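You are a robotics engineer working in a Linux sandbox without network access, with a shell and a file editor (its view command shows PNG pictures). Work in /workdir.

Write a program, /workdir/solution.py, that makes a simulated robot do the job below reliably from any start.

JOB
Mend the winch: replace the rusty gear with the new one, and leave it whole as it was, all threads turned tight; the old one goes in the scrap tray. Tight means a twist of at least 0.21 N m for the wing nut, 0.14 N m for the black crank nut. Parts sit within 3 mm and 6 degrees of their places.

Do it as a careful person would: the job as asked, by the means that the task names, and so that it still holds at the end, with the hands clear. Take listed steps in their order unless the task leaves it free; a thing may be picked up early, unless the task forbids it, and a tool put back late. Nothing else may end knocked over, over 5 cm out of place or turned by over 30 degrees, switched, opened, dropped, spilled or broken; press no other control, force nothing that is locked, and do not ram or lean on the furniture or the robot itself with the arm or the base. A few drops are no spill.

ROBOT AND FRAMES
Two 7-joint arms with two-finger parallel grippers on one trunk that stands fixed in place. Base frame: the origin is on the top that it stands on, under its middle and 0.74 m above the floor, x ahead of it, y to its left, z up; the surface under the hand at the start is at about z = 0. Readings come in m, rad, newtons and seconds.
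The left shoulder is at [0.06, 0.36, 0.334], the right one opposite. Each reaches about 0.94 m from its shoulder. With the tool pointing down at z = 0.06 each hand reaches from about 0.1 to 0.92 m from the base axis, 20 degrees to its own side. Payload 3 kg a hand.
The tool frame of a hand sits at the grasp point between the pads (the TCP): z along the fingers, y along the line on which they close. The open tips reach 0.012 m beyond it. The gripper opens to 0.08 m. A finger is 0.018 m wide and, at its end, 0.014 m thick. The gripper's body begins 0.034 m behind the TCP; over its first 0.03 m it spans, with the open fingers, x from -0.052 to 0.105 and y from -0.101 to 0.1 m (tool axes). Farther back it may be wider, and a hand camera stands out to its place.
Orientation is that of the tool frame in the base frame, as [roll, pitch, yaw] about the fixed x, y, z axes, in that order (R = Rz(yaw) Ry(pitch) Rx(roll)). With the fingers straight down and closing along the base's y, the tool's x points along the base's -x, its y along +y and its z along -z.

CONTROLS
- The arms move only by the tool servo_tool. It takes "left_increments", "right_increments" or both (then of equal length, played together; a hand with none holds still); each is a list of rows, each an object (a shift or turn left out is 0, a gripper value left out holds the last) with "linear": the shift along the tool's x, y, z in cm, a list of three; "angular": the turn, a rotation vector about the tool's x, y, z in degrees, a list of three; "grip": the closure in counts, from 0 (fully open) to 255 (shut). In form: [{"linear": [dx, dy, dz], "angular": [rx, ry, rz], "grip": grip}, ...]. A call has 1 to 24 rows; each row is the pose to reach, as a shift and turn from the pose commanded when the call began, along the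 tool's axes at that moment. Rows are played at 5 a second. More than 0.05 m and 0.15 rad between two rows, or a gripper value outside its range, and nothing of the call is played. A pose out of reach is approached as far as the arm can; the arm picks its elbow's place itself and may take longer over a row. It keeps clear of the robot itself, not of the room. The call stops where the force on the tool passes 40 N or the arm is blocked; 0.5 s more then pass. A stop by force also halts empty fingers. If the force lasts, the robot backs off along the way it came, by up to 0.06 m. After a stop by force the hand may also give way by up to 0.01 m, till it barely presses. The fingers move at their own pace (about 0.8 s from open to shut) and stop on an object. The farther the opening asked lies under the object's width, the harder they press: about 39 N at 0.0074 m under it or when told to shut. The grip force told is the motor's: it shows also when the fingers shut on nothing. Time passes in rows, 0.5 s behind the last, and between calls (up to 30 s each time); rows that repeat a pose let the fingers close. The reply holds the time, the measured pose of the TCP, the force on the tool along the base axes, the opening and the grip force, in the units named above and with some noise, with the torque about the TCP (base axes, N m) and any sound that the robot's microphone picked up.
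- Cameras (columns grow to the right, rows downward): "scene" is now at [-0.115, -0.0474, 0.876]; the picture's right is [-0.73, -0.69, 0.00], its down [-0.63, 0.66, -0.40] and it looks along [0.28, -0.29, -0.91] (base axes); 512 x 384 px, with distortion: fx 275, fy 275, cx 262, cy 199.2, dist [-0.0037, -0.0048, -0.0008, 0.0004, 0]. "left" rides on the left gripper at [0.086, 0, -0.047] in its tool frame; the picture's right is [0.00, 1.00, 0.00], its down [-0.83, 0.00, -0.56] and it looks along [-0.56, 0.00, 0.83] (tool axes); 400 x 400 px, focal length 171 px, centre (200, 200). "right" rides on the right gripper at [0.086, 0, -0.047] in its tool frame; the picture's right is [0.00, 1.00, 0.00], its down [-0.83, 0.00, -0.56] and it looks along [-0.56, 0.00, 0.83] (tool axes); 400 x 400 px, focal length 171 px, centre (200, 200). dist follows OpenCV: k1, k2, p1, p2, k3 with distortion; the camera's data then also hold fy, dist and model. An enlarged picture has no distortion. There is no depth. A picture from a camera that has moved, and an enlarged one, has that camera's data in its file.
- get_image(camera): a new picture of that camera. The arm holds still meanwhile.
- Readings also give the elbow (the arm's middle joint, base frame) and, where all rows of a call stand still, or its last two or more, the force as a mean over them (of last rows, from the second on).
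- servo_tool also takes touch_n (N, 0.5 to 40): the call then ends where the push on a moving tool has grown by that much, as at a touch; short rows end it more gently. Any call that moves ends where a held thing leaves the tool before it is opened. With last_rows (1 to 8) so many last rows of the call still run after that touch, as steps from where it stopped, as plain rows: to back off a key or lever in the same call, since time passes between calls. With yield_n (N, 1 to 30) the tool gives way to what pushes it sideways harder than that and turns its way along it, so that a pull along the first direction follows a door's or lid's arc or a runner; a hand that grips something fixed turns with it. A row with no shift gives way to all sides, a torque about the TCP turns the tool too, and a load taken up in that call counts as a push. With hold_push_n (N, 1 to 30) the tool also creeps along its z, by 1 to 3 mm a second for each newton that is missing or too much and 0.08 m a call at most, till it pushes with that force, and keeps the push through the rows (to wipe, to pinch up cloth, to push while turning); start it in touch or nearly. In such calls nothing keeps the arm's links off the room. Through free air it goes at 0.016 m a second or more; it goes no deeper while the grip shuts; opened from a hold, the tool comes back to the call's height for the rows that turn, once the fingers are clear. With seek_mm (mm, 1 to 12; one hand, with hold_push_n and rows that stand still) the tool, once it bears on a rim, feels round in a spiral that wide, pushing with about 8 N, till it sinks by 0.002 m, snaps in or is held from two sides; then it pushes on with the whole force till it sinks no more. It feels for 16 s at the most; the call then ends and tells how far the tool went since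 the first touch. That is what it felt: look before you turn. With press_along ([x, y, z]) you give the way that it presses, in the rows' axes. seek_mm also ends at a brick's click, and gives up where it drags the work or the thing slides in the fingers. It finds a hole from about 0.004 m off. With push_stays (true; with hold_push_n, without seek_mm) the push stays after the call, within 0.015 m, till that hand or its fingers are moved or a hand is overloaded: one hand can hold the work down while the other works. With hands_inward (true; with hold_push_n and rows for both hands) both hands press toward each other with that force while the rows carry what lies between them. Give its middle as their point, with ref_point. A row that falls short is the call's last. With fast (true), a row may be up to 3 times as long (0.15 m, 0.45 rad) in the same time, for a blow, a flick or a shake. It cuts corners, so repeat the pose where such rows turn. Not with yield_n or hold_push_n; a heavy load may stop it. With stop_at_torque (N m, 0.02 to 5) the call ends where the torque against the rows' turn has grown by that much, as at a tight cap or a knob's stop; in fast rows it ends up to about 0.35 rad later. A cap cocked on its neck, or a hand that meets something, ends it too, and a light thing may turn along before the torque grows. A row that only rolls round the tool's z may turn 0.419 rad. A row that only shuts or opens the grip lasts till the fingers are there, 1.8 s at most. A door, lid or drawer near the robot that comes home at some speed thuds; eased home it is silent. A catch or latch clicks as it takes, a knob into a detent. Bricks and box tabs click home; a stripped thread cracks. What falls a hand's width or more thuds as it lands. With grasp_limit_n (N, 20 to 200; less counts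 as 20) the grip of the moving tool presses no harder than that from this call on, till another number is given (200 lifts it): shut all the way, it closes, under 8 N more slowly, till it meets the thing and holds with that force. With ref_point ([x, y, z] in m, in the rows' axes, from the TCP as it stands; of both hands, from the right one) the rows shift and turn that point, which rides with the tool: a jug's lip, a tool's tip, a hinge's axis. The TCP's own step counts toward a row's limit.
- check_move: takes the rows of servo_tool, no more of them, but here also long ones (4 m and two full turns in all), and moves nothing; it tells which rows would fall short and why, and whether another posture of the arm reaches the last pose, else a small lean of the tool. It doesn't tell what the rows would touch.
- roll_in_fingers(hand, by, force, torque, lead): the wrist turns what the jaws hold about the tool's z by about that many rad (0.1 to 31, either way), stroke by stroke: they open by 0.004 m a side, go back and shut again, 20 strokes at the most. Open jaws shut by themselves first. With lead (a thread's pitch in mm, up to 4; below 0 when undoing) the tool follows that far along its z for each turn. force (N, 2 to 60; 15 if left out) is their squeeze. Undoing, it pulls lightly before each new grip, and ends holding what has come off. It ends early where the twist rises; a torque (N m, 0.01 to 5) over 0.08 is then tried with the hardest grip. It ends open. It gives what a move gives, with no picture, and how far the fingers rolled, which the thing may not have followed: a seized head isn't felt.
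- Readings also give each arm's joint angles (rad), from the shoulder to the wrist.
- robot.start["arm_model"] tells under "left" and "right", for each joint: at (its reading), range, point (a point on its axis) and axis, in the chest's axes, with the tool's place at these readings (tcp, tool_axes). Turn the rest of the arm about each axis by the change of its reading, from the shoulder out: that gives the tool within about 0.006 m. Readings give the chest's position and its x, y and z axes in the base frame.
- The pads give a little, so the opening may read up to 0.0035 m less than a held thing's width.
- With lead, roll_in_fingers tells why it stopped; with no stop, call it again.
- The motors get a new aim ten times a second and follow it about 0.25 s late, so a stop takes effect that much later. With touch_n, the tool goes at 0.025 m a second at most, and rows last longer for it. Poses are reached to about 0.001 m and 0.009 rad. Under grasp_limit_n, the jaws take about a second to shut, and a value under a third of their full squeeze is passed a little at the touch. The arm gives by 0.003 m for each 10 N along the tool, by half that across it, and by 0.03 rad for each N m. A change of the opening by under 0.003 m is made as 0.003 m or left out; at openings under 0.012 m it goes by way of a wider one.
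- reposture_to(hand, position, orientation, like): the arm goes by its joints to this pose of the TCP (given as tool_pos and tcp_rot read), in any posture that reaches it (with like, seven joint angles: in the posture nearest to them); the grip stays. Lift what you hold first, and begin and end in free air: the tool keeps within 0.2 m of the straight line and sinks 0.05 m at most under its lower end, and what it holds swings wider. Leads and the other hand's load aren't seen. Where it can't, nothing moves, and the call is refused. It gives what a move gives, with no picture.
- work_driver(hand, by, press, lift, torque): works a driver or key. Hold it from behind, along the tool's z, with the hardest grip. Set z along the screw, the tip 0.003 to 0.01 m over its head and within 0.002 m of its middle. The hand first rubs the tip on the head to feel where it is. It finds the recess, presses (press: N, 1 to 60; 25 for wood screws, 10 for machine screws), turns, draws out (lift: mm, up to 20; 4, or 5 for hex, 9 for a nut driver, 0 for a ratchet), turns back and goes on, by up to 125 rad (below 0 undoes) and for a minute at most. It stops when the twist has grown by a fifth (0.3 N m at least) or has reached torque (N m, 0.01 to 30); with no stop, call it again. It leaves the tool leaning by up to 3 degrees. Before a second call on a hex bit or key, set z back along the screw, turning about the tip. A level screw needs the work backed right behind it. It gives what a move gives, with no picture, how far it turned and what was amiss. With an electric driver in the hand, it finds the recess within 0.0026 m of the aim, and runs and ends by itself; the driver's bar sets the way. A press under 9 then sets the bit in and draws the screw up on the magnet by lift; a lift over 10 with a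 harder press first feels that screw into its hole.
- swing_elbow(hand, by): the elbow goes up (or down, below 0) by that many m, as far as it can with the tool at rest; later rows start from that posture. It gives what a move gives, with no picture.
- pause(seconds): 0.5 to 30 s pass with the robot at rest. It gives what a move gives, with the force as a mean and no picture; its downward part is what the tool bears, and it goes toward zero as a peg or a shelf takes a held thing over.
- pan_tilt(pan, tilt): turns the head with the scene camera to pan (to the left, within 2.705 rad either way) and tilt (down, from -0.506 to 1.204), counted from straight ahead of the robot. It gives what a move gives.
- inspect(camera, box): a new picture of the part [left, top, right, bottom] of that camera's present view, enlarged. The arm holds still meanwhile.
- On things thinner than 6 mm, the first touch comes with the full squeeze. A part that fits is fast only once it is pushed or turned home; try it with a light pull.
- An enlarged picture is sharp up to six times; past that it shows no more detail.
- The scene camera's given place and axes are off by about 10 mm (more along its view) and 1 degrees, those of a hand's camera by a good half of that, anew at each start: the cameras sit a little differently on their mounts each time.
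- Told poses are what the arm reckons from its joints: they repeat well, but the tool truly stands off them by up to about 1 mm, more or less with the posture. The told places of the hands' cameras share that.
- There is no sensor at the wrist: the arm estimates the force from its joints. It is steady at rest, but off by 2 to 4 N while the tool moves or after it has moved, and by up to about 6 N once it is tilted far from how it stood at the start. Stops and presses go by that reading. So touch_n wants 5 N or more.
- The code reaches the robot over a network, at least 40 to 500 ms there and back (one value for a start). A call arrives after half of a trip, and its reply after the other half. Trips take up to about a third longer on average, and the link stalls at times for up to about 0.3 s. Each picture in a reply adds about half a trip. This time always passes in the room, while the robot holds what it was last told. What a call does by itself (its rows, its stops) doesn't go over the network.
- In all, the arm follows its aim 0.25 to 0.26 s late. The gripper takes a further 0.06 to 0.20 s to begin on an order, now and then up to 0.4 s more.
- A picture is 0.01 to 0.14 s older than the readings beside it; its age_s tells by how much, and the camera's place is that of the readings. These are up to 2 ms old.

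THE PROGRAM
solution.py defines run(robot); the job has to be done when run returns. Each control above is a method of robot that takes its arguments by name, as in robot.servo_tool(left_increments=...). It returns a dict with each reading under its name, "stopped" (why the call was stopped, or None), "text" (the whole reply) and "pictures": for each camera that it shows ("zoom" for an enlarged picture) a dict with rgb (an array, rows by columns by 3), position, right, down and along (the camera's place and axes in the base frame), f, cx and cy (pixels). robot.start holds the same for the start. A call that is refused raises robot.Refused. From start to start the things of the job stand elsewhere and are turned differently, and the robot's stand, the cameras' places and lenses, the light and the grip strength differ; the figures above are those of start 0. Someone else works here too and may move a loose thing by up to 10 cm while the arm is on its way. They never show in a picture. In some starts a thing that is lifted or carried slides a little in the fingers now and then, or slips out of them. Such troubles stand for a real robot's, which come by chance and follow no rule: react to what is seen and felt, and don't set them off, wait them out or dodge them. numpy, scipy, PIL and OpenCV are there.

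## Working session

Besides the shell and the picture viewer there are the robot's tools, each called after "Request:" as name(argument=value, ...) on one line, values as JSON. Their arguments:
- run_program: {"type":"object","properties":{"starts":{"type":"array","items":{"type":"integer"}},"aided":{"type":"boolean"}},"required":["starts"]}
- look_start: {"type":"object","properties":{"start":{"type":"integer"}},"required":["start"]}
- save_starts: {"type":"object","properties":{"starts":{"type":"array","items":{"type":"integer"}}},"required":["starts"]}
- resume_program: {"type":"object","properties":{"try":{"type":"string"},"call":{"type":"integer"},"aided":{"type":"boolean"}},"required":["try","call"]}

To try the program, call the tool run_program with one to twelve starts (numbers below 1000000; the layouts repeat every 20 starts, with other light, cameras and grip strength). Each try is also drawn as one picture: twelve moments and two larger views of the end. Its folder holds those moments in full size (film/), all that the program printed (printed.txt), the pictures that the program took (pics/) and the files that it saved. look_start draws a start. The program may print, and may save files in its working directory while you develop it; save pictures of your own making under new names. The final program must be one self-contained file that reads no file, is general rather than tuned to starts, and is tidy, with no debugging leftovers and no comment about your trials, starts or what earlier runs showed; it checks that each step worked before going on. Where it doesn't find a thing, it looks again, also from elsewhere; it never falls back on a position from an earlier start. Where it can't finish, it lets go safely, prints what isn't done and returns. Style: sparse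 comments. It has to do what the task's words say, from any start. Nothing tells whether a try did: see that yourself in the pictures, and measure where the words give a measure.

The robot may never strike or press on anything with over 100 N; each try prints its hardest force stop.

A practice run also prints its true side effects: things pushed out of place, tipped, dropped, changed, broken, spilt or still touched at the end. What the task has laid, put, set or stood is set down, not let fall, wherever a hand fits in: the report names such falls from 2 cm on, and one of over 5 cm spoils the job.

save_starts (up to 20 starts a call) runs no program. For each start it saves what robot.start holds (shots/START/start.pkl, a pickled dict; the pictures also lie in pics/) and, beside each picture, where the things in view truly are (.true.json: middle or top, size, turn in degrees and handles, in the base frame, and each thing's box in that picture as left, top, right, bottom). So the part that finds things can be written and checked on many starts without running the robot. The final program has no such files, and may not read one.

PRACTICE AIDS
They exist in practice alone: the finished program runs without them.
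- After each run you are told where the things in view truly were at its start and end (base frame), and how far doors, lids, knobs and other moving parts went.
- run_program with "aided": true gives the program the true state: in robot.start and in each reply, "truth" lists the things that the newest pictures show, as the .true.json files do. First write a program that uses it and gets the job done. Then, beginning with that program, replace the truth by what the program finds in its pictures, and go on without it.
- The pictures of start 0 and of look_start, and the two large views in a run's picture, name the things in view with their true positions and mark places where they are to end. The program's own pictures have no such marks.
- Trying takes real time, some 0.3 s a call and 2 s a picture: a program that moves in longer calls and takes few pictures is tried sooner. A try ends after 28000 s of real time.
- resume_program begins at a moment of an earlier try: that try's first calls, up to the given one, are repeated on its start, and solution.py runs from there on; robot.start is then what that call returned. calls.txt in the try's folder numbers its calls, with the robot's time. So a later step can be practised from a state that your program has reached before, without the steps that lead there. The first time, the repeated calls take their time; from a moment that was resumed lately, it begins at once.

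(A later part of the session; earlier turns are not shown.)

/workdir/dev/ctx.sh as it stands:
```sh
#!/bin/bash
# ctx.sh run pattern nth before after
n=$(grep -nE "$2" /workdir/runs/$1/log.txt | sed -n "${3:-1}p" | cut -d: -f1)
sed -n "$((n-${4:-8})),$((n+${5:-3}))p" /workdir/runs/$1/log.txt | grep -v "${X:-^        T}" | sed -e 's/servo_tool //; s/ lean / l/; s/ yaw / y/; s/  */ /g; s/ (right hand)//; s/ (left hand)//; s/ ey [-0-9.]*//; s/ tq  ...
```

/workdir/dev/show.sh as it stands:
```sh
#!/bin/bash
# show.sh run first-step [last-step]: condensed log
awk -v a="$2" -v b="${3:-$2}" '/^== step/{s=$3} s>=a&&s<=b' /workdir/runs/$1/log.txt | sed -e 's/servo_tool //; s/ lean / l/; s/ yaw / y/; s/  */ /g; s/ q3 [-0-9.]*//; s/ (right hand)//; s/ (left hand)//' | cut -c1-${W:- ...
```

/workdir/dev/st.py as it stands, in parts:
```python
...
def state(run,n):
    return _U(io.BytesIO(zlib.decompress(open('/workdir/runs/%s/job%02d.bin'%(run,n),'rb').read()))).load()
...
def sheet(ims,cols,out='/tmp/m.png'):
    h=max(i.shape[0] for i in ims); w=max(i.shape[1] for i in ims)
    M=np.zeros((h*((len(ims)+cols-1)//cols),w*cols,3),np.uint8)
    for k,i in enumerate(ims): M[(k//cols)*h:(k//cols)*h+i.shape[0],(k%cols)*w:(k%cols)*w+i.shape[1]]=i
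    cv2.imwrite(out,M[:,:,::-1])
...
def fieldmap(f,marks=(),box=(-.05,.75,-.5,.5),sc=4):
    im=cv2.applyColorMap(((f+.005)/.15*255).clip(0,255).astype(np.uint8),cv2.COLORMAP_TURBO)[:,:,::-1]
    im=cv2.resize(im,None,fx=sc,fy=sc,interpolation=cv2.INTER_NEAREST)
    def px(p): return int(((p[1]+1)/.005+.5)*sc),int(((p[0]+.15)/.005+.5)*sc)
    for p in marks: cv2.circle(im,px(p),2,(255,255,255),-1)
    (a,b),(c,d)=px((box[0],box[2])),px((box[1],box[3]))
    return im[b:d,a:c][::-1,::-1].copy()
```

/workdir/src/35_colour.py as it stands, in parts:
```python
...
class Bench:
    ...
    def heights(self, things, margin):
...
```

View /workdir/runs/031_start124/film.png

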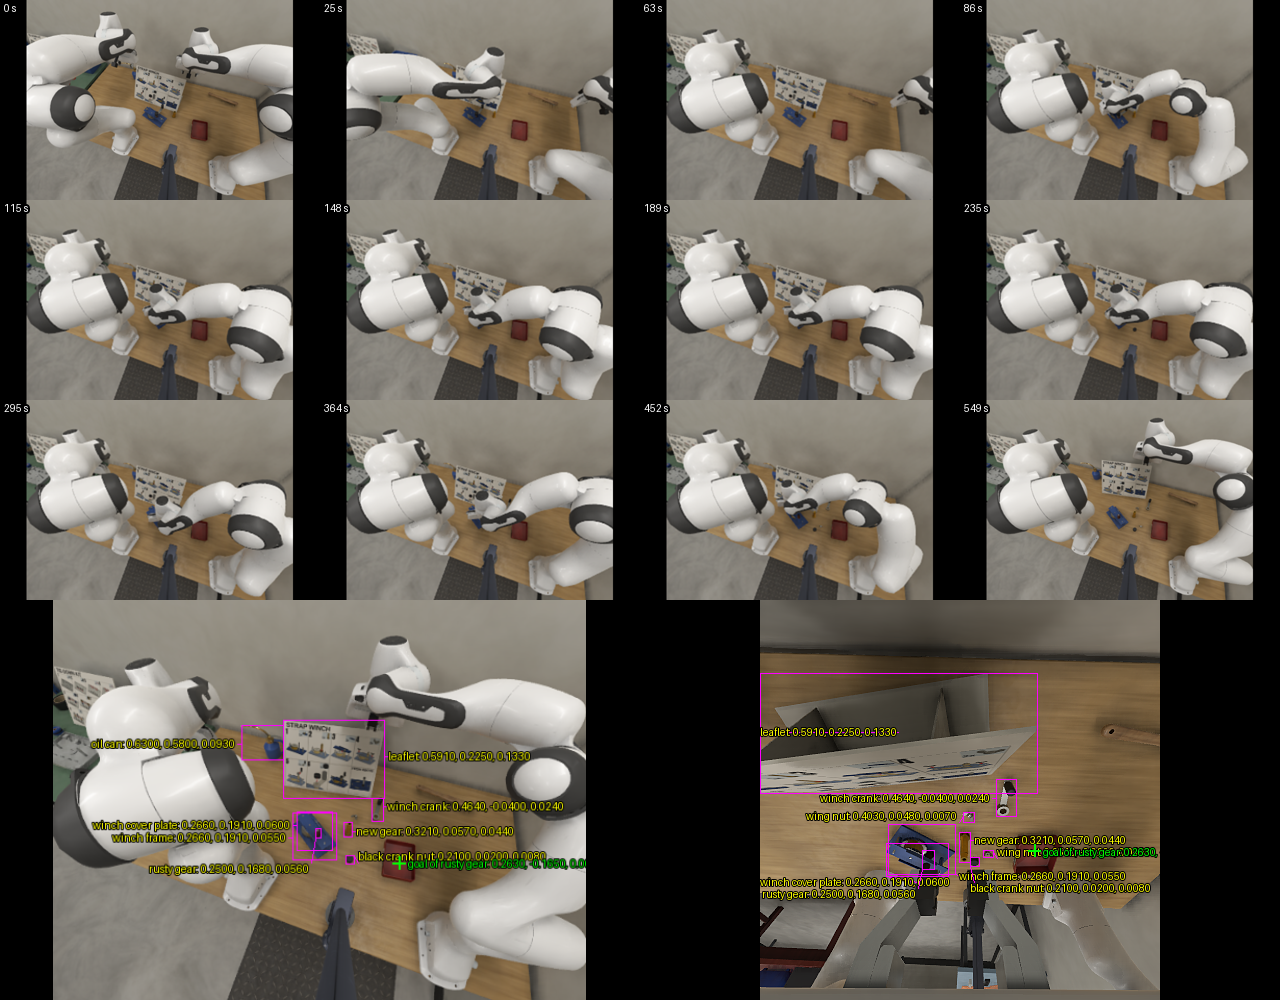

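```bash
cd /workdir; X="^        \(T\|SLID\)" dev/ctx.sh 031_start124 '^!! Trying' 1 16 22; grep -n "plan (" runs/031_start124/log.txt | cut -c1-120 | head; python3 - <<'EOF'
import sys; sys.path.insert(0,'/workdir/dev')
from st import *
ims=[]
for r,n in (('031_start124',7),('031_start121',10)):
    j=state(r,n); f=j.heights(margin=0.015)
    ims.append(fieldmap(f,box=(0,.7,-.6,.6),sc=3))
sheet(ims,2)
EOF
```

```text
 match n298 [309.7 253.1 64.0] y-157.2 l0.1 q 0.62 (0.1s)
 #265 right=1 t509 [309.9 252.6 135.1] y22.8 l0.2 f[ 0. -0. -0.] w 18.4 q3 0.38 q2 0.62
 #266 right=10 touch=8 t512 [309.8 252.9 87.8] y22.8 l0.2 f[-1. -2. 2.] w 18.4 q3 0.37 q2 0.71
 #267 right=1 t513 [309.7 253.2 88.0] y22.9 l0.2 f[0. 0. 2.] w 2.2 q3 0.37 q2 0.71
 #268 right=10 t515 [310.2 253.6 88.2] y-157.1 l0.2 f[-1. -0. 2.] w 2.2 q3 0.87 q2 0.93
 #269 right=2 t516 [310.3 253.2 91.3] y-157.2 l0.1 f[ 1. -0. -0.] w 2.2 q3 0.87 q2 0.93
 #270 right=2 t517 [310.5 253.2 93.3] y-157.2 l0.1 f[ 0. -0. 0.] w 2.2 q3 0.88 q2 0.92
 > lift right wing nut
 #271 right=4 touch=12 t519 [309.8 252.3 111.2] y-157.2 l0.1 f[ 1. -1. -2.] w 2.2 q3 0.90 q2 0.89
 > park wing nut 
 > choose wing nut 
 plan ('right', '[0.0 0.0 24.0] y0.0 l0.0', '[610.0 60.0 0.0] yaw 180.0 lean 0.0')
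 > set_down right 
 #272 right=17 t522 [564.0 95.9 190.4] y-176.3 l1.0 f[ 0. -0. 3.] w 2.4 q3 0.90 q2 0.77 STOP row 16:  limit at 49 N 
!! Trying again: the right arm met something on its way
 > recover
 > lift right wing nut
 #273 right=4 touch=12 t524 [562.9 95.8 206.6] y-176.3 l0.5 f[ 1. -1. -2.] w 2.4 q3 0.92 q2 0.75
 > park wing nut 
 > choose wing nut 
 plan ('right', '[0.0 0.0 24.0] y0.0 l0.0', '[610.0 60.0 0.0] yaw 180.0 lean 0.0')
 > set_down right 
 #274 right=6 t525 [573.6 92.8 190.1] y-176.6 l1.5 f[0. 0. 4.] w 2.4 q3 0.88 q2 0.77 STOP row 3:  limit at 56 N 
!! Trying again: the right arm met something on its way
 > recover
 > lift right wing nut
 #275 right=4 touch=12 t526 [572.8 92.7 205.8] y-176.5 l1.0 f[-1. 1. -2.] w 2.4 q3 0.90 q2 0.75
 > park wing nut 
 > choose wing nut 
 plan ('right', '[0.0 0.0 24.0] y0.0 l0.0', '[610.0 60.0 0.0] yaw 180.0 lean 0.0')
 > set_down right 
 #276 right=5 t527 [583.1 89.4 188.2] y-177.0 l2.1 f[ 1. -2. 5.] w 2.6 q3 0.87 q2 0.78 STOP row 3:  limit at 52 N 
52:     plan ('right', '[-40.0 0.0 68.0] yaw 0.0 lean 11.5', '[263.5 189.3 -0.0] yaw -127.6 lean 0.0')
146:     plan ('right', '[0.0 0.0 15.5] yaw 0.0 lean 0.0', '[210.0 20.0 0.0] yaw 60.0 lean 0.0')
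168:     plan ('right', '[0.0 0.0 18.5] yaw 180.0 lean 0.0', '[430.0 -40.0 0.0] yaw -90.0 lean 0.0')
289:     plan ('right', '[0.0 0.0 24.0] yaw 0.0 lean 0.0', '[250.0 -20.0 0.0] yaw 90.0 lean 0.0')
394:     plan ('right', '[0.0 0.0 24.0] yaw 0.0 lean 0.0', '[610.0 60.0 0.0] yaw 180.0 lean 0.0')
405:     plan ('right', '[0.0 0.0 24.0] yaw 0.0 lean 0.0', '[610.0 60.0 0.0] yaw 180.0 lean 0.0')
417:     plan ('right', '[0.0 0.0 24.0] yaw 0.0 lean 0.0', '[610.0 60.0 0.0] yaw 180.0 lean 0.0')
429:     plan ('right', '[0.0 0.0 24.0] yaw 0.0 lean 0.0', '[610.0 60.0 0.0] yaw 180.0 lean 0.0')
441:     plan ('right', '[0.0 0.0 24.0] yaw 0.0 lean 0.0', '[610.0 60.0 0.0] yaw 180.0 lean 0.0')
453:     plan ('right', '[0.0 0.0 24.0] yaw 0.0 lean 0.0', '[610.0 60.0 0.0] yaw 180.0 lean 0.0')
```

View /tmp/m.png

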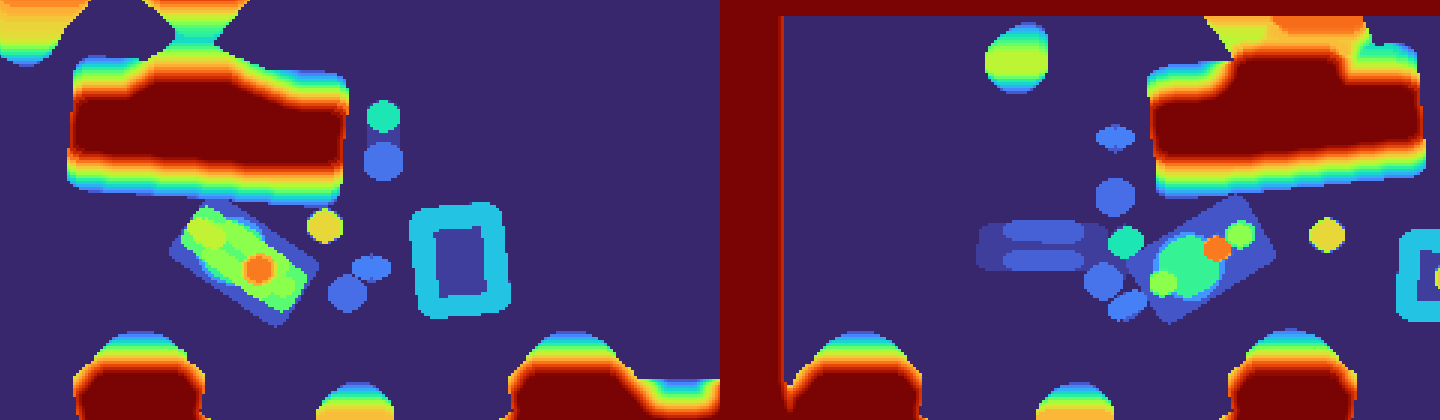

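```bash
cd /workdir; X="^        \(T\|SLID\)" dev/ctx.sh 031_start121 '^!! Trying' 1 16 12;  dev/ctx.sh 031_start121 '^!! Trying' 2 6 3
```

```text
 #353 right=10 touch=8 t584 [307.6 -412.5 87.5] y53.4 l19.0 f[ 1. -0. 0.] w 30.8 q3 -0.45 q2 -0.15
 #354 right=1 t585 [307.4 -412.6 87.1] y53.3 l19.0 f[0. 1. 0.] w 16.9 q3 -0.45 q2 -0.15
 > lift right new gear
 #355 right=4 touch=12 t586 [307.5 -412.3 104.7] y53.4 l19.0 f[-0. 0. -2.] w 16.9 q3 -0.44 q2 -0.25
 > set_down right 
 #356 right=19 t590 [571.3 -80.3 181.9] y89.9 l19.3 f[ 0. 2. -2.] w 16.7 q3 -0.14 q2 0.39
 > trace_held right
 #358 inspect camer=right box=[139, 193, 278, 332]
 nominal q 0.52 [571.4 -81.1 95.1] y119.9 l0.4
 match n228 [571.3 -81.8 96.2] y120.0 l0.7 q 0.65 (0.2s)
 hold [-0.3 0.2 87.1] y-30.0 l19.0 slid False change [-0. 0. 0.] [0. 0. 0.] world [571.4 -80.9 95.1] yaw 119.9 lean 0.4
 #359 right=1 t593 [571.3 -80.7 182.2] y89.9 l19.3 f[ 0. 2. -2.] w 16.7 q3 -0.14 q2 0.39
 #360 right=3 t594 [570.5 -80.4 106.6] y89.7 l19.3 f[-2. 2. -1.] w 16.7 q3 -0.16 q2 0.52
 #361 right=6 touch=6 t595 [570.4 -80.6 104.4] y89.7 l18.9 f[-1. -0. -2.] w 16.7 q3 -0.16 q2 0.52 STOP row 3: touch; line
!! Trying again: the new gear met something before it stood
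 > recover
 > lift right new gear
 #362 right=13 touch=12 t598 [570.4 -81.3 165.5] y89.7 l19.0 f[-0. 1. -2.] w 16.7 q3 -0.15 q2 0.41
 > choose new gear 
 plan ('right', '[-0.3 0.2 87.1] y-30.0 l19.0', '[283.7 -228.8 12.0] yaw 62.5 lean 0.0')
 > park new gear 
 > choose new gear 
 plan ('right', '[-0.3 0.2 87.1] y-30.0 l19.0', '[350.0 -120.0 0.0] yaw 150.0 lean 0.0')
 > set_down right 
 #363 right=9 t601 [350.7 -121.3 116.3] y120.2 l19.0 f[-1. 1. -3.] w 16.7 q3 -0.05 q2 0.01
 > trace_held right
 #365 inspect camer=right box=[139, 192, 279, 332]
 > wiggle crank 0.0015
 #614 left_=24 hold_=5 t1011 [284.0 -229.1 117.5] y-58.2 l0.5 f[-0. -0. 4.] w 32.4 q3 0.37 q2 0.56
 #615 left_=1 t1012 [283.9 -229.0 117.5] y-58.2 l0.3 f[-0. -0. 0.] w 32.4 q3 0.37 q2 0.56
 #616 left_=5 touch=6 t1013 [283.9 -229.2 117.4] y-58.2 l0.3 f[-0. 0. 1.] w 32.4 q3 0.37 q2 0.56 STOP row 2: touch; line
 > wiggle crank 0.0025
!! Trying again: row 11 steps farther than a row can; nothing moved
 > recover
 > lift left crank
 #617 left_=6 touch=12 t1015 [284.8 -228.4 145.7] y-58.2 l0.3 f[ 2. -0. -2.] w 32.4 q3 0.39 q2 0.51
```

```bash
cd /workdir; export X="^        \(T\|SLID\)"; W=130 dev/show.sh 031_start138 2 2 | grep -E "plan|right=|left_=|match" | tail -12; grep -E "plan \(|^!!|^== step" runs/031_start138/log.txt | cut -c1-110 | uniq -c | head -24; dev/ctx.sh 031_start138 '^!! Trying' 3 8 1;  dev/ctx.sh 031_start138 '^!! Trying' 1 6 1
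```

```text
 match n3034 [121.6 -142.7 -0.0] y-10.3 l0.0 q 0.71 (2.5s)
 #44 right=1 t84 [203.3 -157.1 134.4] y169.5 l28.6 f[-1. -3. -0.] tq -0.04 w 59.9 q7 -2.80 q2 -0.35 ey -0.33
 #45 right=2 t85 [203.7 -157.2 83.3] y169.5 l28.7 f[ 0. -2. 0.] tq 0.21 w 59.9 q7 -2.85 q2 -0.09 ey -0.30
 match n3034 [120.9 -142.1 0.0] y-10.3 l0.0 q 0.74 (2.1s)
 #48 right=1 t88 [202.7 -156.5 83.1] y169.5 l28.6 f[ 1. -3. -1.] tq 0.08 w 59.9 q7 -2.85 q2 -0.09 ey -0.30
 #49 right=5 touch=8 t89 [202.6 -157.0 58.3] y169.5 l28.6 f[ 0. -2. 1.] tq 0.29 w 59.9 q7 -2.87 q2 0.05 ey -0.30
 #50 right=1 t91 [202.5 -157.2 58.3] y169.5 l28.6 f[ 0. -2. 1.] tq 0.26 w 45.9 q7 -2.87 q2 0.05 ey -0.30
 #51 right=24 t97 [308.4 47.9 57.5] y171.5 l28.8 f[ -8. -16. 2.] tq 0.99 w 46.7 q7 -2.37 q2 0.50 ey -0.24
 #52 right=3 t98 [322.2 73.6 57.6] y171.6 l28.9 f[ -8. -16. 1.] tq 0.89 w 46.7 q7 -2.34 q2 0.55 ey -0.23
 #53 right=1 t99 [322.3 73.5 57.6] y171.8 l28.9 f[-0. -3. -2.] tq -0.07 w 60.5 q7 -2.34 q2 0.55 ey -0.23
 #54 right=1 t100 [324.5 77.6 88.4] y169.8 l28.4 f[-1. -2. -2.] tq -0.17 w 60.5 q7 -2.32 q2 0.47 ey -0.24
 match n3034 [236.3 81.0 -0.1] y-5.1 l0.5 q 0.67 (1.1s)
      1 == step 1 survey after call 0
      1 == step 2 make_room after call 32
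      1      plan ('right', '[83.0 0.0 59.0] yaw 180.0 lean 28.6', '[243.3 92.7 -0.0] yaw -10.4 lean 0.0')
      1 !! Trying again: the right arm fell short
      1      plan ('right', '[83.0 0.0 59.0] yaw 180.0 lean 28.6', '[243.3 92.7 -0.0] yaw -10.4 lean 0.0')
      1 !! Trying again: the right arm fell short
      1      plan ('right', '[83.0 0.0 59.0] yaw 180.0 lean 28.6', '[243.3 92.7 -0.0] yaw -10.4 lean 0.0')
      1 == step 3 outer after call 56
      1 == step 4 take_off black nut after call 66
      1      plan ('right', '[0.0 0.0 15.5] yaw 0.0 lean 0.0', '[330.0 220.0 0.0] yaw 90.0 lean 0.0')
      1 == step 5 take_off crank after call 115
      1      plan ('right', '[0.0 0.0 18.5] yaw 180.0 lean 0.0', '[230.0 -80.0 0.0] yaw -90.0 lean 0.0')
      1 == step 6 take_off wing nut after call 133
      1      plan ('right', '[0.0 0.0 24.0] yaw 0.0 lean 0.0', '[410.0 100.0 0.0] yaw 150.0 lean 0.0')
      1 == step 7 take_off wing nut after call 196
      1      plan ('right', '[0.0 0.0 24.0] yaw 0.0 lean 0.0', '[330.0 320.0 0.0] yaw 120.0 lean 0.0')
      1 == step 8 take_off cover plate after call 259
      1      plan ('right', '[-30.0 0.0 15.5] yaw 180.0 lean 0.0', '[410.0 220.0 0.0] yaw -90.0 lean 0.0')
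      8 !! Trying again: the right arm fell short
      1 !! Stopped: too many setbacks. Not done: take the cover plate off, scrap the rusty gear, fit the new gear, fit
      1 !! steps 8
 match n298 [329.8 320.3 0.0] y119.2 l0.0 q 0.85 (0.1s)
== step 8 take_off cover plate after call 259
 > park cover plate 
 > choose cover plate 
 plan ('right', '[-30.0 0.0 15.5] y180.0 l0.0', '[410.0 220.0 0.0] yaw -90.0 lean 0.0')
 > grasp right cover plate 
 #260 right=3 t527 [329.5 319.9 81.1] y120.0 l0.1 f[ 1. -1. -1.] w 16.2 q3 0.07 q2 0.88
 #261 right=1 t528 [329.8 320.8 54.3] y120.0 l0.1 f[ 1. -0. 0.] w 16.2 q3 0.07 q2 0.93
!! Trying again: the right arm fell short
 > recover
 > choose winch 
 #33 check_move right=21 every row is in reach
 plan ('right', '[83.0 0.0 59.0] y180.0 l28.6', '[243.3 92.7 -0.0] yaw -10.4 lean 0.0')
 > grasp right winch 
 #34 right=21 t62 [303.2 -341.6 196.9] y121.3 l16.7 f[-0. -2. -2.] w 59.9 q3 1.09 q2 -1.23
 #35 right=13 t66 [303.4 -612.0 329.7] y74.4 l0.1 f[ 1. -0. -0.] w 59.9 q3 0.94 q2 -1.15
!! Trying again: the right arm fell short
 > recover
```

```bash
cd /workdir; export X="^        \(T\|SLID\)"; for k in 1 2 4 5; do echo "--- $k"; W=175 dev/ctx.sh 031_start139 '^!! Trying' $k 7 0; done
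```

```text
--- 1
 #44 right=1 t83 [244.2 -46.5 67.7] y-147.9 l11.4 f[-2. -1. -1.] w 65.8 q3 0.40 q2 0.17
 #45 right=1 t84 [243.2 -46.8 97.0] y-148.0 l11.3 f[-1. -2. -1.] w 65.8 q3 0.44 q2 0.06
 #47 inspect camer=right box=[61, 68, 392, 399]
 match n3034 [210.9 -67.4 0.0] y-148.8 l0.1 q 0.55 (1.1s)
!! Trying again: the winch did not follow the hand
--- 2
 #328 left_=1 t636 [190.7 61.0 134.9] y179.6 l31.7 f[-1. 0. -0.] w 30.8 q3 -0.57 q2 -0.08
 #329 left_=10 touch=8 t639 [191.2 60.2 88.3] y179.6 l31.7 f[-0. -0. -1.] w 30.8 q3 -0.54 q2 0.11
 #330 left_=1 t640 [191.1 60.3 88.3] y179.1 l31.7 f[-0. -0. -0.] w 16.8 q3 -0.54 q2 0.11
 > lift left rusty gear
 #331 left_=4 touch=12 t641 [191.0 60.5 105.7] y179.1 l31.7 f[-1. -0. -3.] w 16.8 q3 -0.55 q2 0.04
 #332 left_=21 t648 [275.2 -349.1 141.3] y-119.4 l31.7 f[-0. 1. -3.] w 16.8 q3 0.53 q2 0.78
 #333 left_=19 t653 [191.3 60.8 106.6] y179.5 l31.7 f[-2. 0. -3.] w 16.8 q3 1.36 q2 0.12
!! Trying again: the left arm fell short
--- 4
 #533 left_=1 t1047 [165.0 -107.0 82.0] y-79.5 l0.1 f[ 0. -1. -1.] w 18.8 q3 0.72 q2 0.40
 twist 0.00 at -19
 #535 left_=1 t1049 [164.9 -107.0 82.0] y-79.5 l0.1 f[ 0. -1. -1.] w 14.0 q3 0.72 q2 0.40
 #536 left_=6 stop_=0.45 t1051 [164.9 -107.0 81.9] y-91.0 l0.1 f[-0. -0. 1.] w 14.4 q3 0.75 q2 0.42 STOP row 6: the torque grew by the amount asked; the commanded pose is now 
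 #537 left_=2 stop_=0.45 t1052 [164.8 -107.1 82.0] y-91.7 l0.2 f[ 0. -1. -0.] w 14.4 q3 0.75 q2 0.42 STOP row 1: the held thing left the tool; the commanded pose is now the me
!! Trying again: the hand was stopped on the wing nut
--- 5
 #545 left_=11 touch=8 t1063 [164.9 -106.2 81.9] y-66.9 l0.1 f[ 0. 1. -1.] w 17.2 q3 0.31 q2 0.30
 #546 left_=1 t1064 [164.7 -106.3 81.9] y-67.1 l0.1 f[-1. 1. -0.] w 2.4 q3 0.31 q2 0.30
 #547 left_=1 t1066 [164.7 -106.3 81.9] y-67.0 l0.1 f[ 0. 1. -0.] w 13.4 q3 0.31 q2 0.30
 #548 left_=14 stop_=0.45 t1069 [164.7 -106.4 81.6] y-102.8 l0.1 f[-0. -1. -1.] w 14.4 q3 0.43 q2 0.32 STOP row 13: the torque grew by the amount asked; the commanded pose is 
 #549 left_=2 stop_=0.45 t1070 [164.7 -106.4 81.7] y-105.5 l0.2 f[ 0. -1. -2.] w 13.6 q3 0.44 q2 0.33 STOP row 2: the held thing left the tool; the commanded pose is now the m
!! Trying again: the hand was stopped on the wing nut
```

```bash
cd /workdir; for r in runs/03[01]_*; do echo "$(basename $r) $(grep -E '^     twist|^== step|torque grew' $r/log.txt | awk '/^==/{if(t)printf "%s | ",t; t=""} /twist/{t=t" "$2"@"$4} /grew/{t=t" S"} END{print t}')"; done | sed 's/ -\?0\.0[0-3]@/ @/g; s/0\././g' | cut -c1-260; export X="^        \(T\|SLID\)"; grep -E "plan \(" runs/031_start139/log.txt | head -3;  W=150 dev/show.sh 031_start139 2 2 | grep -E "right=" | sed -n '5,9p'; for k in 1 2 3; do echo "--- $k"; W=175 dev/ctx.sh 031_start137 '^!! Trying' $k 5 0; done
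```

```text
030_start120  @-0 .28@-17 S @-24 .39@-41 |  @-0 @-16 S .26@-31 .28@-37 .69@-41 |  .17@5 .21@0 S .54@-6 | 
030_start126  .15@-0 .27@-11 S @-18 S .38@-37 |  @-0 @-16 S .27@-34 @-39 S .57@-51 |  -.08@5 .08@-8 .23@-17 | 
030_start127  .08@-0 @-14 S .44@-26 |  .08@-0 @-14 .34@-31 |  .14@5 .22@-1 | 
030_start129  .20@-0 @-8 .12@-26 S .52@-32 |  @-0 S .08@-16 .25@-29 .51@-35 |  .18@5 .15@0 S .41@-5 | 
030_start135  @-0 .28@-17 .41@-22 |  .08@-0 .20@-14 @-22 S .43@-37 |  @5 S .43@-3 | 
030_start138 
031_start121  .14@-1 .20@-12 S .36@-23 |  @-1 S @-19 S @-39 S .44@-52 |  .22@2 S S .46@-7 | 
031_start123  .08@-1 .27@-15 S .05@-23 S .40@-41 |  .14@-1 .30@-12 .29@-17 @-21 S .40@-41 |  .16@2 .13@-5 .24@-14 S S S S S S S S S S .36@-30 | 
031_start124 
031_start128  .13@-1 .30@-13 .04@-17 S .42@-35 |  .08@-1 .21@-15 S @-24 S .37@-40 |  .27@2 | 
031_start131  @-1 .15@-19 S @-33 S .75@-48 |  @-1 @-18 .19@-35 @-44 S .53@-54 |  .50@2 | 
031_start133  .09@-1 .05@-15 S @-25 S @-41 S .66@-53 |  @-1 S .24@-17 S @-26 S S .52@-47 |  .09@2 S S S S S S S S S S S S S S S S .40@-17 | 
031_start134  .13@-1 .22@-13 .28@-21 S @-28 S .48@-42 |  @-1 .31@-19 S @-25 .48@-42 |  .19@2 S S S S S S S S S S S S S S .39@-16 | 
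031_start137  @-1 @-18 @-36 S @-48 S .56@-60 |  @-1 .09@-18 .27@-32 @-37 S S .72@-54 |  .22@2 .24@-2 .30@-6 | 
031_start138 
031_start139  @-1 .26@-18 @-24 S .39@-37 |  @-1 @-19 S S S .49@-51 |  .08@2 S .29@-6 | 
     plan ('right', '[-40.0 0.0 68.0] yaw 0.0 lean 11.5', '[242.2 -65.9 -0.0] yaw -148.3 lean 0.0')
     plan ('right', '[-40.0 0.0 68.0] yaw 0.0 lean 11.5', '[235.9 -67.4 0.0] yaw -148.8 lean 0.0')
     plan ('left', '[0.0 0.0 15.5] yaw 0.0 lean 0.0', '[230.0 100.0 0.0] yaw -90.0 lean 0.0')
 #40 right=1 t77 [241.3 -46.5 92.5] y-148.2 l11.3 f[-2. -1. -1.] tq 0.02 w 65.0 q7 -2.78 q2 0.07 ey -0.28
 #41 right=6 touch=8 t79 [241.1 -46.2 67.7] y-148.2 l11.3 f[-2. 1. -1.] tq 0.03 w 65.0 q7 -2.74 q2 0.16 ey -0.26
 #42 right=1 t80 [241.1 -46.3 67.7] y-148.2 l11.3 f[-2. 1. -0.] tq 0.07 w 51.8 q7 -2.74 q2 0.16 ey -0.26
 #43 right=4 t82 [245.2 -46.9 67.7] y-148.5 l11.4 f[ 1. -3. -1.] tq -0.15 w 51.8 q7 -2.74 q2 0.17 ey -0.26 STOP row 3: the force on the tool passed it
 #44 right=1 t83 [244.2 -46.5 67.7] y-147.9 l11.4 f[-2. -1. -1.] tq -0.02 w 65.8 q7 -2.74 q2 0.17 ey -0.26
--- 1
 #394 right=1 t739 [430.9 239.4 56.0] y0.1 l0.1 f[ 0. 2. -1.] w 16.4 q3 -0.21 q2 0.86
 #396 inspect camer=right box=[148, 179, 258, 289]
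 match n298 [439.1 242.2 0.0] y21.6 l0.0 q 0.02 (0.1s)
 match n298 [454.6 261.5 -0.0] y20.7 l0.0 q 0.08 (0.1s)
!! Trying again: the wing nut is not where it was
--- 2
 match n298 [438.3 167.9 0.0] y172.4 l0.0 q 0.73 (0.2s)
 #416 right=1 t770 [437.8 168.1 51.3] y-157.4 l18.9 f[2. 3. 1.] w 17.2 q3 0.06 q2 0.67
 #417 right=6 touch=8 t772 [437.8 168.4 26.0] y-157.4 l18.9 f[-0. 2. 0.] w 17.2 q3 0.03 q2 0.73
 #418 right=1 t773 [437.9 168.2 26.6] y-157.4 l18.9 f[-1. 3. 1.] w 0.0 q3 0.03 q2 0.73 STOP row 1: the held thing left the tool; the commanded pose is now the measured one
!! Trying again: the fingers missed the wing nut
--- 3
 #427 inspect camer=right box=[149, 200, 259, 310]
 match n298 [439.1 168.8 0.0] y-153.7 l0.0 q 0.76 (0.2s)
 #428 right=4 t785 [439.3 168.7 51.3] y-123.4 l19.1 f[-0. 3. 0.] w 17.2 q3 0.32 q2 0.72
 #429 right=5 touch=8 t786 [438.5 168.9 26.3] y-123.6 l19.0 f[0. 2. 3.] w 17.2 q3 0.27 q2 0.78
 #430 right=1 t788 [438.6 168.9 26.7] y-123.6 l19.0 f[0. 2. 3.] w 0.0 q3 0.27 q2 0.78
!! Trying again: the fingers missed the wing nut
```

```bash
cd /workdir; for r in 031_start131 031_start121 031_start137 031_start133 031_start123; do echo $r; grep -E "wiggle" runs/$r/log.txt | tr -d '\n' | sed 's/  *> wiggle//g'; echo; done; W=150 dev/show.sh 031_start131 14 14 | grep -vE "inspect|T (wing|black|scrap|rusty|winch (fr|cov))" | sed 's/ tq.* w / w/; s/ q7.* ey [-0-9.]*//' | sed -n '8,42p'
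```

```text
031_start131
 new gear 0.0006 crank 0.0006 crank 0.0010 crank 0.0015 crank 0.0015 crank 0.0025 crank 0.0006
031_start121
 crank 0.0006 crank 0.0010 crank 0.0015 crank 0.0015 crank 0.0025
031_start137
 cover plate 0.0006 cover plate 0.0010 crank 0.0006 crank 0.0010
031_start133
 crank 0.0006 crank 0.0010
031_start123
 crank 0.0006 crank 0.0010
 match n440 [390.2 200.9 -0.0] y-90.0 l0.0 q 0.82 (0.2s)
 #518 right=1 t1106 [392.3 199.6 134.5] y89.5 l0.2 f[-0. 0. 1.] w44.9
 #519 right=4 t1107 [392.9 200.0 42.8] y89.5 l0.2 f[-1. 1. 1.] w44.9
 match n440 [390.4 200.2 0.0] y-89.4 l0.0 q 0.80 (0.2s)
 #522 right=1 t1110 [392.6 198.7 43.2] y90.0 l0.2 f[-1. 0. 0.] w44.9
 #523 right=5 touch=8 t1112 [392.6 198.8 17.7] y90.0 l0.2 f[ 0. -0. 1.] w44.9
 #524 right=1 t1114 [392.8 198.8 17.9] y90.0 l0.2 f[-0. -0. 2.] w32.3
 > lift right crank
 #525 right=4 touch=12 t1116 [392.4 198.6 35.6] y90.0 l0.3 f[-0. 0. -2.] w32.3
 > align crank 0.0275
 #526 right=9 t1119 [270.9 63.5 150.9] y122.8 l0.3 f[ 1. 1. -0.] w32.3
 T winch crank [0.299, 0.084, 0.157] y-57.0 t0 z0.133
 match n2462 [255.4 86.0 0.0] y-57.3 l0.0 q 0.67 (0.7s)
 #529 right=1 t1122 [269.9 62.2 151.4] y122.2 l0.1 f[ 1. 0. -0.] w32.3
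 > trace_held right
 T winch crank [0.298, 0.082, 0.157] y-58.0 t0 z0.133
 nominal q 0.69 [269.1 63.6 133.1] y-57.6 l0.3
 match n440 [269.0 63.8 133.0] y-57.6 l0.3 q 0.70 (0.2s)
 hold [1.4 -0.0 17.9] y180.0 l0.1 slid False change [0. 0. 0.] [0. 0. 0.] world [269.2 63.3 133.1] yaw -57.8 lean 0.2
 #532 right=3 touch=6 t1126 [270.7 62.2 138.7] y122.2 l0.1 f[0. 0. 0.] w32.3
 #533 right=3 touch=6 t1127 [271.4 60.1 128.4] y122.2 l0.1 f[0. 0. 0.] w32.3
 #534 right=7 touch=6 t1129 [271.6 61.2 116.9] y122.2 l0.1 f[-0. 1. 1.] w32.3 STOP row 4: touch; line
 T winch crank [0.3, 0.081, 0.123] y-58.0 t0 z0.099
 > wiggle crank 0.0006
 #535 right=24 hold_=5 t1134 [272.3 60.5 116.8] y122.1 l0.2 f[ 0. -0. 4.] w32.3
 #536 right=1 t1136 [272.2 60.3 117.2] y122.1 l0.2 f[ 1. 0. -0.] w32.3
 #537 right=5 touch=6 t1137 [272.4 60.9 116.7] y122.1 l0.2 f[1. 0. 1.] w32.3 STOP row 2: touch; line
 T new gear [0.271, 0.061, 0.056] y-118.0 t0 z0.012
 T winch crank [0.301, 0.081, 0.123] y-58.0 t0 z0.098
 > wiggle crank 0.0010
 #538 right=24 hold_=5 t1142 [271.9 60.8 116.7] y122.1 l0.2 f[-1. 1. 4.] w32.3
 #539 right=1 t1143 [271.9 60.6 117.1] y122.1 l0.2 f[-1. 1. -0.] w32.3
 #540 right=5 touch=6 t1145 [271.9 60.8 116.6] y122.1 l0.2 f[0. 1. 1.] w32.3 STOP row 2: touch; line
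 T new gear [0.271, 0.062, 0.056] y-118.0 t0 z0.012
 T winch crank [0.3, 0.081, 0.123] y-58.0 t1 z0.098
```

```bash
cd /workdir; export X="^        \(T\|SLID\)"; W=175 dev/ctx.sh 031_start123 'limit at' 1 3 1; echo; W=175 dev/ctx.sh 031_start133 '^!! Trying' 1 7 14; echo;  W=175 dev/ctx.sh 031_start134 '^!! Trying' 1 6 0; grep "plan (" runs/031_start134/log.txt | head -2; for r in runs/03[01]*; do grep -A2 -E "^  #.*right=.* w (4[5-7]|5[12])\.[0-9] " $r/log.txt >/dev/null; done; for r in 030_start120 030_start126 030_start135 031_start121 031_start123 031_start131 031_start133 031_start134 031_start137; do echo $r; dev/show.sh $r 2 2 | grep -E "w (4[5-7]|5[12])\.[0-9]" | cut -c1-90 | head -3; done
```

```text
 match n228 [245.7 -133.5 32.5] y-41.5 l0.8 q 0.63 (0.2s)
 hold [-0.1 0.0 84.7] y150.0 l0.1 slid False change [ 0. -0. -0.] [0. 0. 0.] world [245.6 -133.0 32.0] yaw -41.5 lean 0.1
 #291 right=1 t574 [245.7 -132.9 116.7] y108.5 l0.1 f[ 0. 0. -1.] w 16.7 q3 0.85 q2 -0.32
 #292 right=8 touch=6 t576 [244.9 -132.9 88.8] y108.4 l0.1 f[ 0. 0. -2.] w 16.7 q3 0.92 q2 -0.14 STOP row 8:  limit at 48 N 

 match n3034 [219.0 84.6 -1.2] y-98.8 l0.5 q 0.21 (1.1s)
 match n3034 [207.1 85.6 -1.1] y-89.6 l0.5 q 0.49 (1.2s)
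!! Trying again: the winch is not where it was
 > recover
 #49 left_=1 t94 [208.6 5.5 89.1] y-100.7 l34.3 f[ 1. 1. -2.] w 68.7 q3 0.71 q2 0.38
 #50 left_=2 t95 [208.7 5.5 135.2] y-100.7 l34.2 f[-2. 1. -2.] w 68.7 q3 0.77 q2 0.24
 > find winch
 #51 left_=6 t97 [220.5 84.6 200.3] y-105.1 l0.2 f[ 0. 0. -2.] w 68.7 q3 0.47 q2 -0.54
 #52 swing_elbow hand=left by=0.2 t98 [220.3 84.4 200.4] y-105.0 l0.1 f[ 1. 0. -0.] w 68.7 q3 0.33 q2 -0.51
 > guesses left winch 0.1200
 #54 inspect camer=left box=[19, 0, 380, 361]
 #56 inspect camer=left box=[17, 0, 377, 360]
 match n3034 [206.7 87.1 0.0] y-89.7 l0.0 q 0.76 (2.1s)
 #57 left_=14 t106 [220.2 84.8 200.1] y-7.4 l0.2 f[-1. 0. -1.] w 68.7 q3 0.67 q2 -0.59
 #58 swing_elbow hand=left by=0.2 t108 [220.4 84.8 200.4] y-7.6 l0.2 f[-0. 1. -2.] w 68.7 q3 0.30 q2 -0.51
 > second_look left winch 
 #60 inspect camer=left box=[91, 63, 310, 282]

 match n3034 [307.2 253.8 0.1] y-92.1 l0.5 q 0.23 (1.1s)
 match n3034 [300.3 253.8 0.1] y-86.9 l0.5 q 0.69 (1.3s)
!! Trying again: the winch did not follow the hand
     plan ('left', '[83.0 0.0 59.0] yaw 0.0 lean 34.4', '[317.4 247.8 -0.0] yaw -96.2 lean 0.0')
     plan ('left', '[83.0 0.0 59.0] yaw 0.0 lean 34.4', '[325.3 241.3 0.0] yaw -86.9 lean 0.0')
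030_start120
 #34 left_=1 t92 [228.8 -139.8 68.0] y-135.6 l11.6 f[ 1. -2. 2.] tq -0.04 w 51.7 q7 -1.68 
 #35 left_=11 t94 [264.1 -44.4 68.4] y-135.5 l11.9 f[ -4. -10. 2.] tq 0.15 w 51.7 q7 -1.93
030_start126
 #33 left_=1 t83 [228.9 -161.7 68.0] y-114.8 l11.5 f[ 0. -0. 2.] tq -0.40 w 51.7 q7 -0.88 
 #34 left_=12 t86 [311.6 -91.0 68.1] y-115.2 l11.9 f[-8. -9. 1.] tq -0.10 w 51.7 q7 -1.13 
030_start135
 #32 left_=1 t77 [247.0 -82.1 68.0] y-87.0 l11.4 f[-1. -1. -1.] tq 0.21 w 51.9 q7 -0.72 q2
 #33 left_=2 t78 [254.1 -73.7 67.8] y-87.9 l11.5 f[-10. -7. 1.] tq -0.21 w 51.9 q7 -0.78 q
031_start121
 #43 left_=1 t73 [239.8 -192.7 67.7] y-57.1 l11.3 f[-0. 1. 2.] tq -0.09 w 51.8 q7 0.53 q2 
 #44 left_=3 t74 [247.4 -170.8 67.8] y-57.7 l11.7 f[ -5. -11. 0.] tq -0.20 w 51.8 q7 0.50 
031_start123
 #42 left_=1 t70 [370.1 132.7 58.4] y-23.4 l34.4 f[1. 0. 1.] tq 0.09 w 46.0 q7 0.37 q2 0.5
 #43 left_=4 t72 [390.6 109.6 57.5] y-23.9 l35.1 f[-10. 13. 0.] tq -0.02 w 46.0 q7 0.39 q2
031_start131
 #46 left_=1 t106 [281.0 48.5 58.6] y-56.1 l34.7 f[-1. -1. -2.] tq -0.11 w 45.9 q7 0.17 q2
 #47 left_=5 t108 [302.9 17.9 58.3] y-56.5 l35.1 f[-13. 15. 4.] tq 0.00 w 45.9 q7 0.18 q2 
031_start133
 #43 left_=1 t86 [226.6 2.3 59.1] y-80.8 l34.5 f[2. 0. 1.] tq 0.15 w 45.9 q7 0.13 q2 0.50 
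 #70 left_=1 t128 [207.9 2.8 58.7] y-89.6 l34.5 f[ 0. -0. 1.] tq -0.05 w 45.9 q7 -0.07 q2 
 #71 left_=2 t129 [215.7 -4.6 57.0] y-88.3 l35.0 f[-12. 11. -0.] tq 0.77 w 45.9 q7 -0.07 q
031_start134
 #40 left_=1 t73 [270.9 176.8 59.1] y-96.2 l34.2 f[-1. 1. -0.] tq -0.04 w 45.8 q7 -0.27 q2
 #41 left_=4 t74 [305.3 167.4 58.8] y-94.5 l34.5 f[-12. 2. 3.] tq 0.73 w 47.9 q7 -0.33 q2 
 #57 left_=1 t92 [305.6 170.6 58.8] y-87.1 l34.2 f[-0. -1. -2.] tq -0.15 w 45.8 q7 -0.29 q
031_start137
 #46 left_=1 t92 [321.2 99.7 58.7] y-72.9 l34.5 f[-0. -0. 0.] tq 0.08 w 46.0 q7 0.02 q2 0.
 #47 left_=3 t93 [339.9 91.0 57.6] y-71.6 l35.1 f[-16. 9. 4.] tq 0.57 w 46.0 q7 0.02 q2 0.
```

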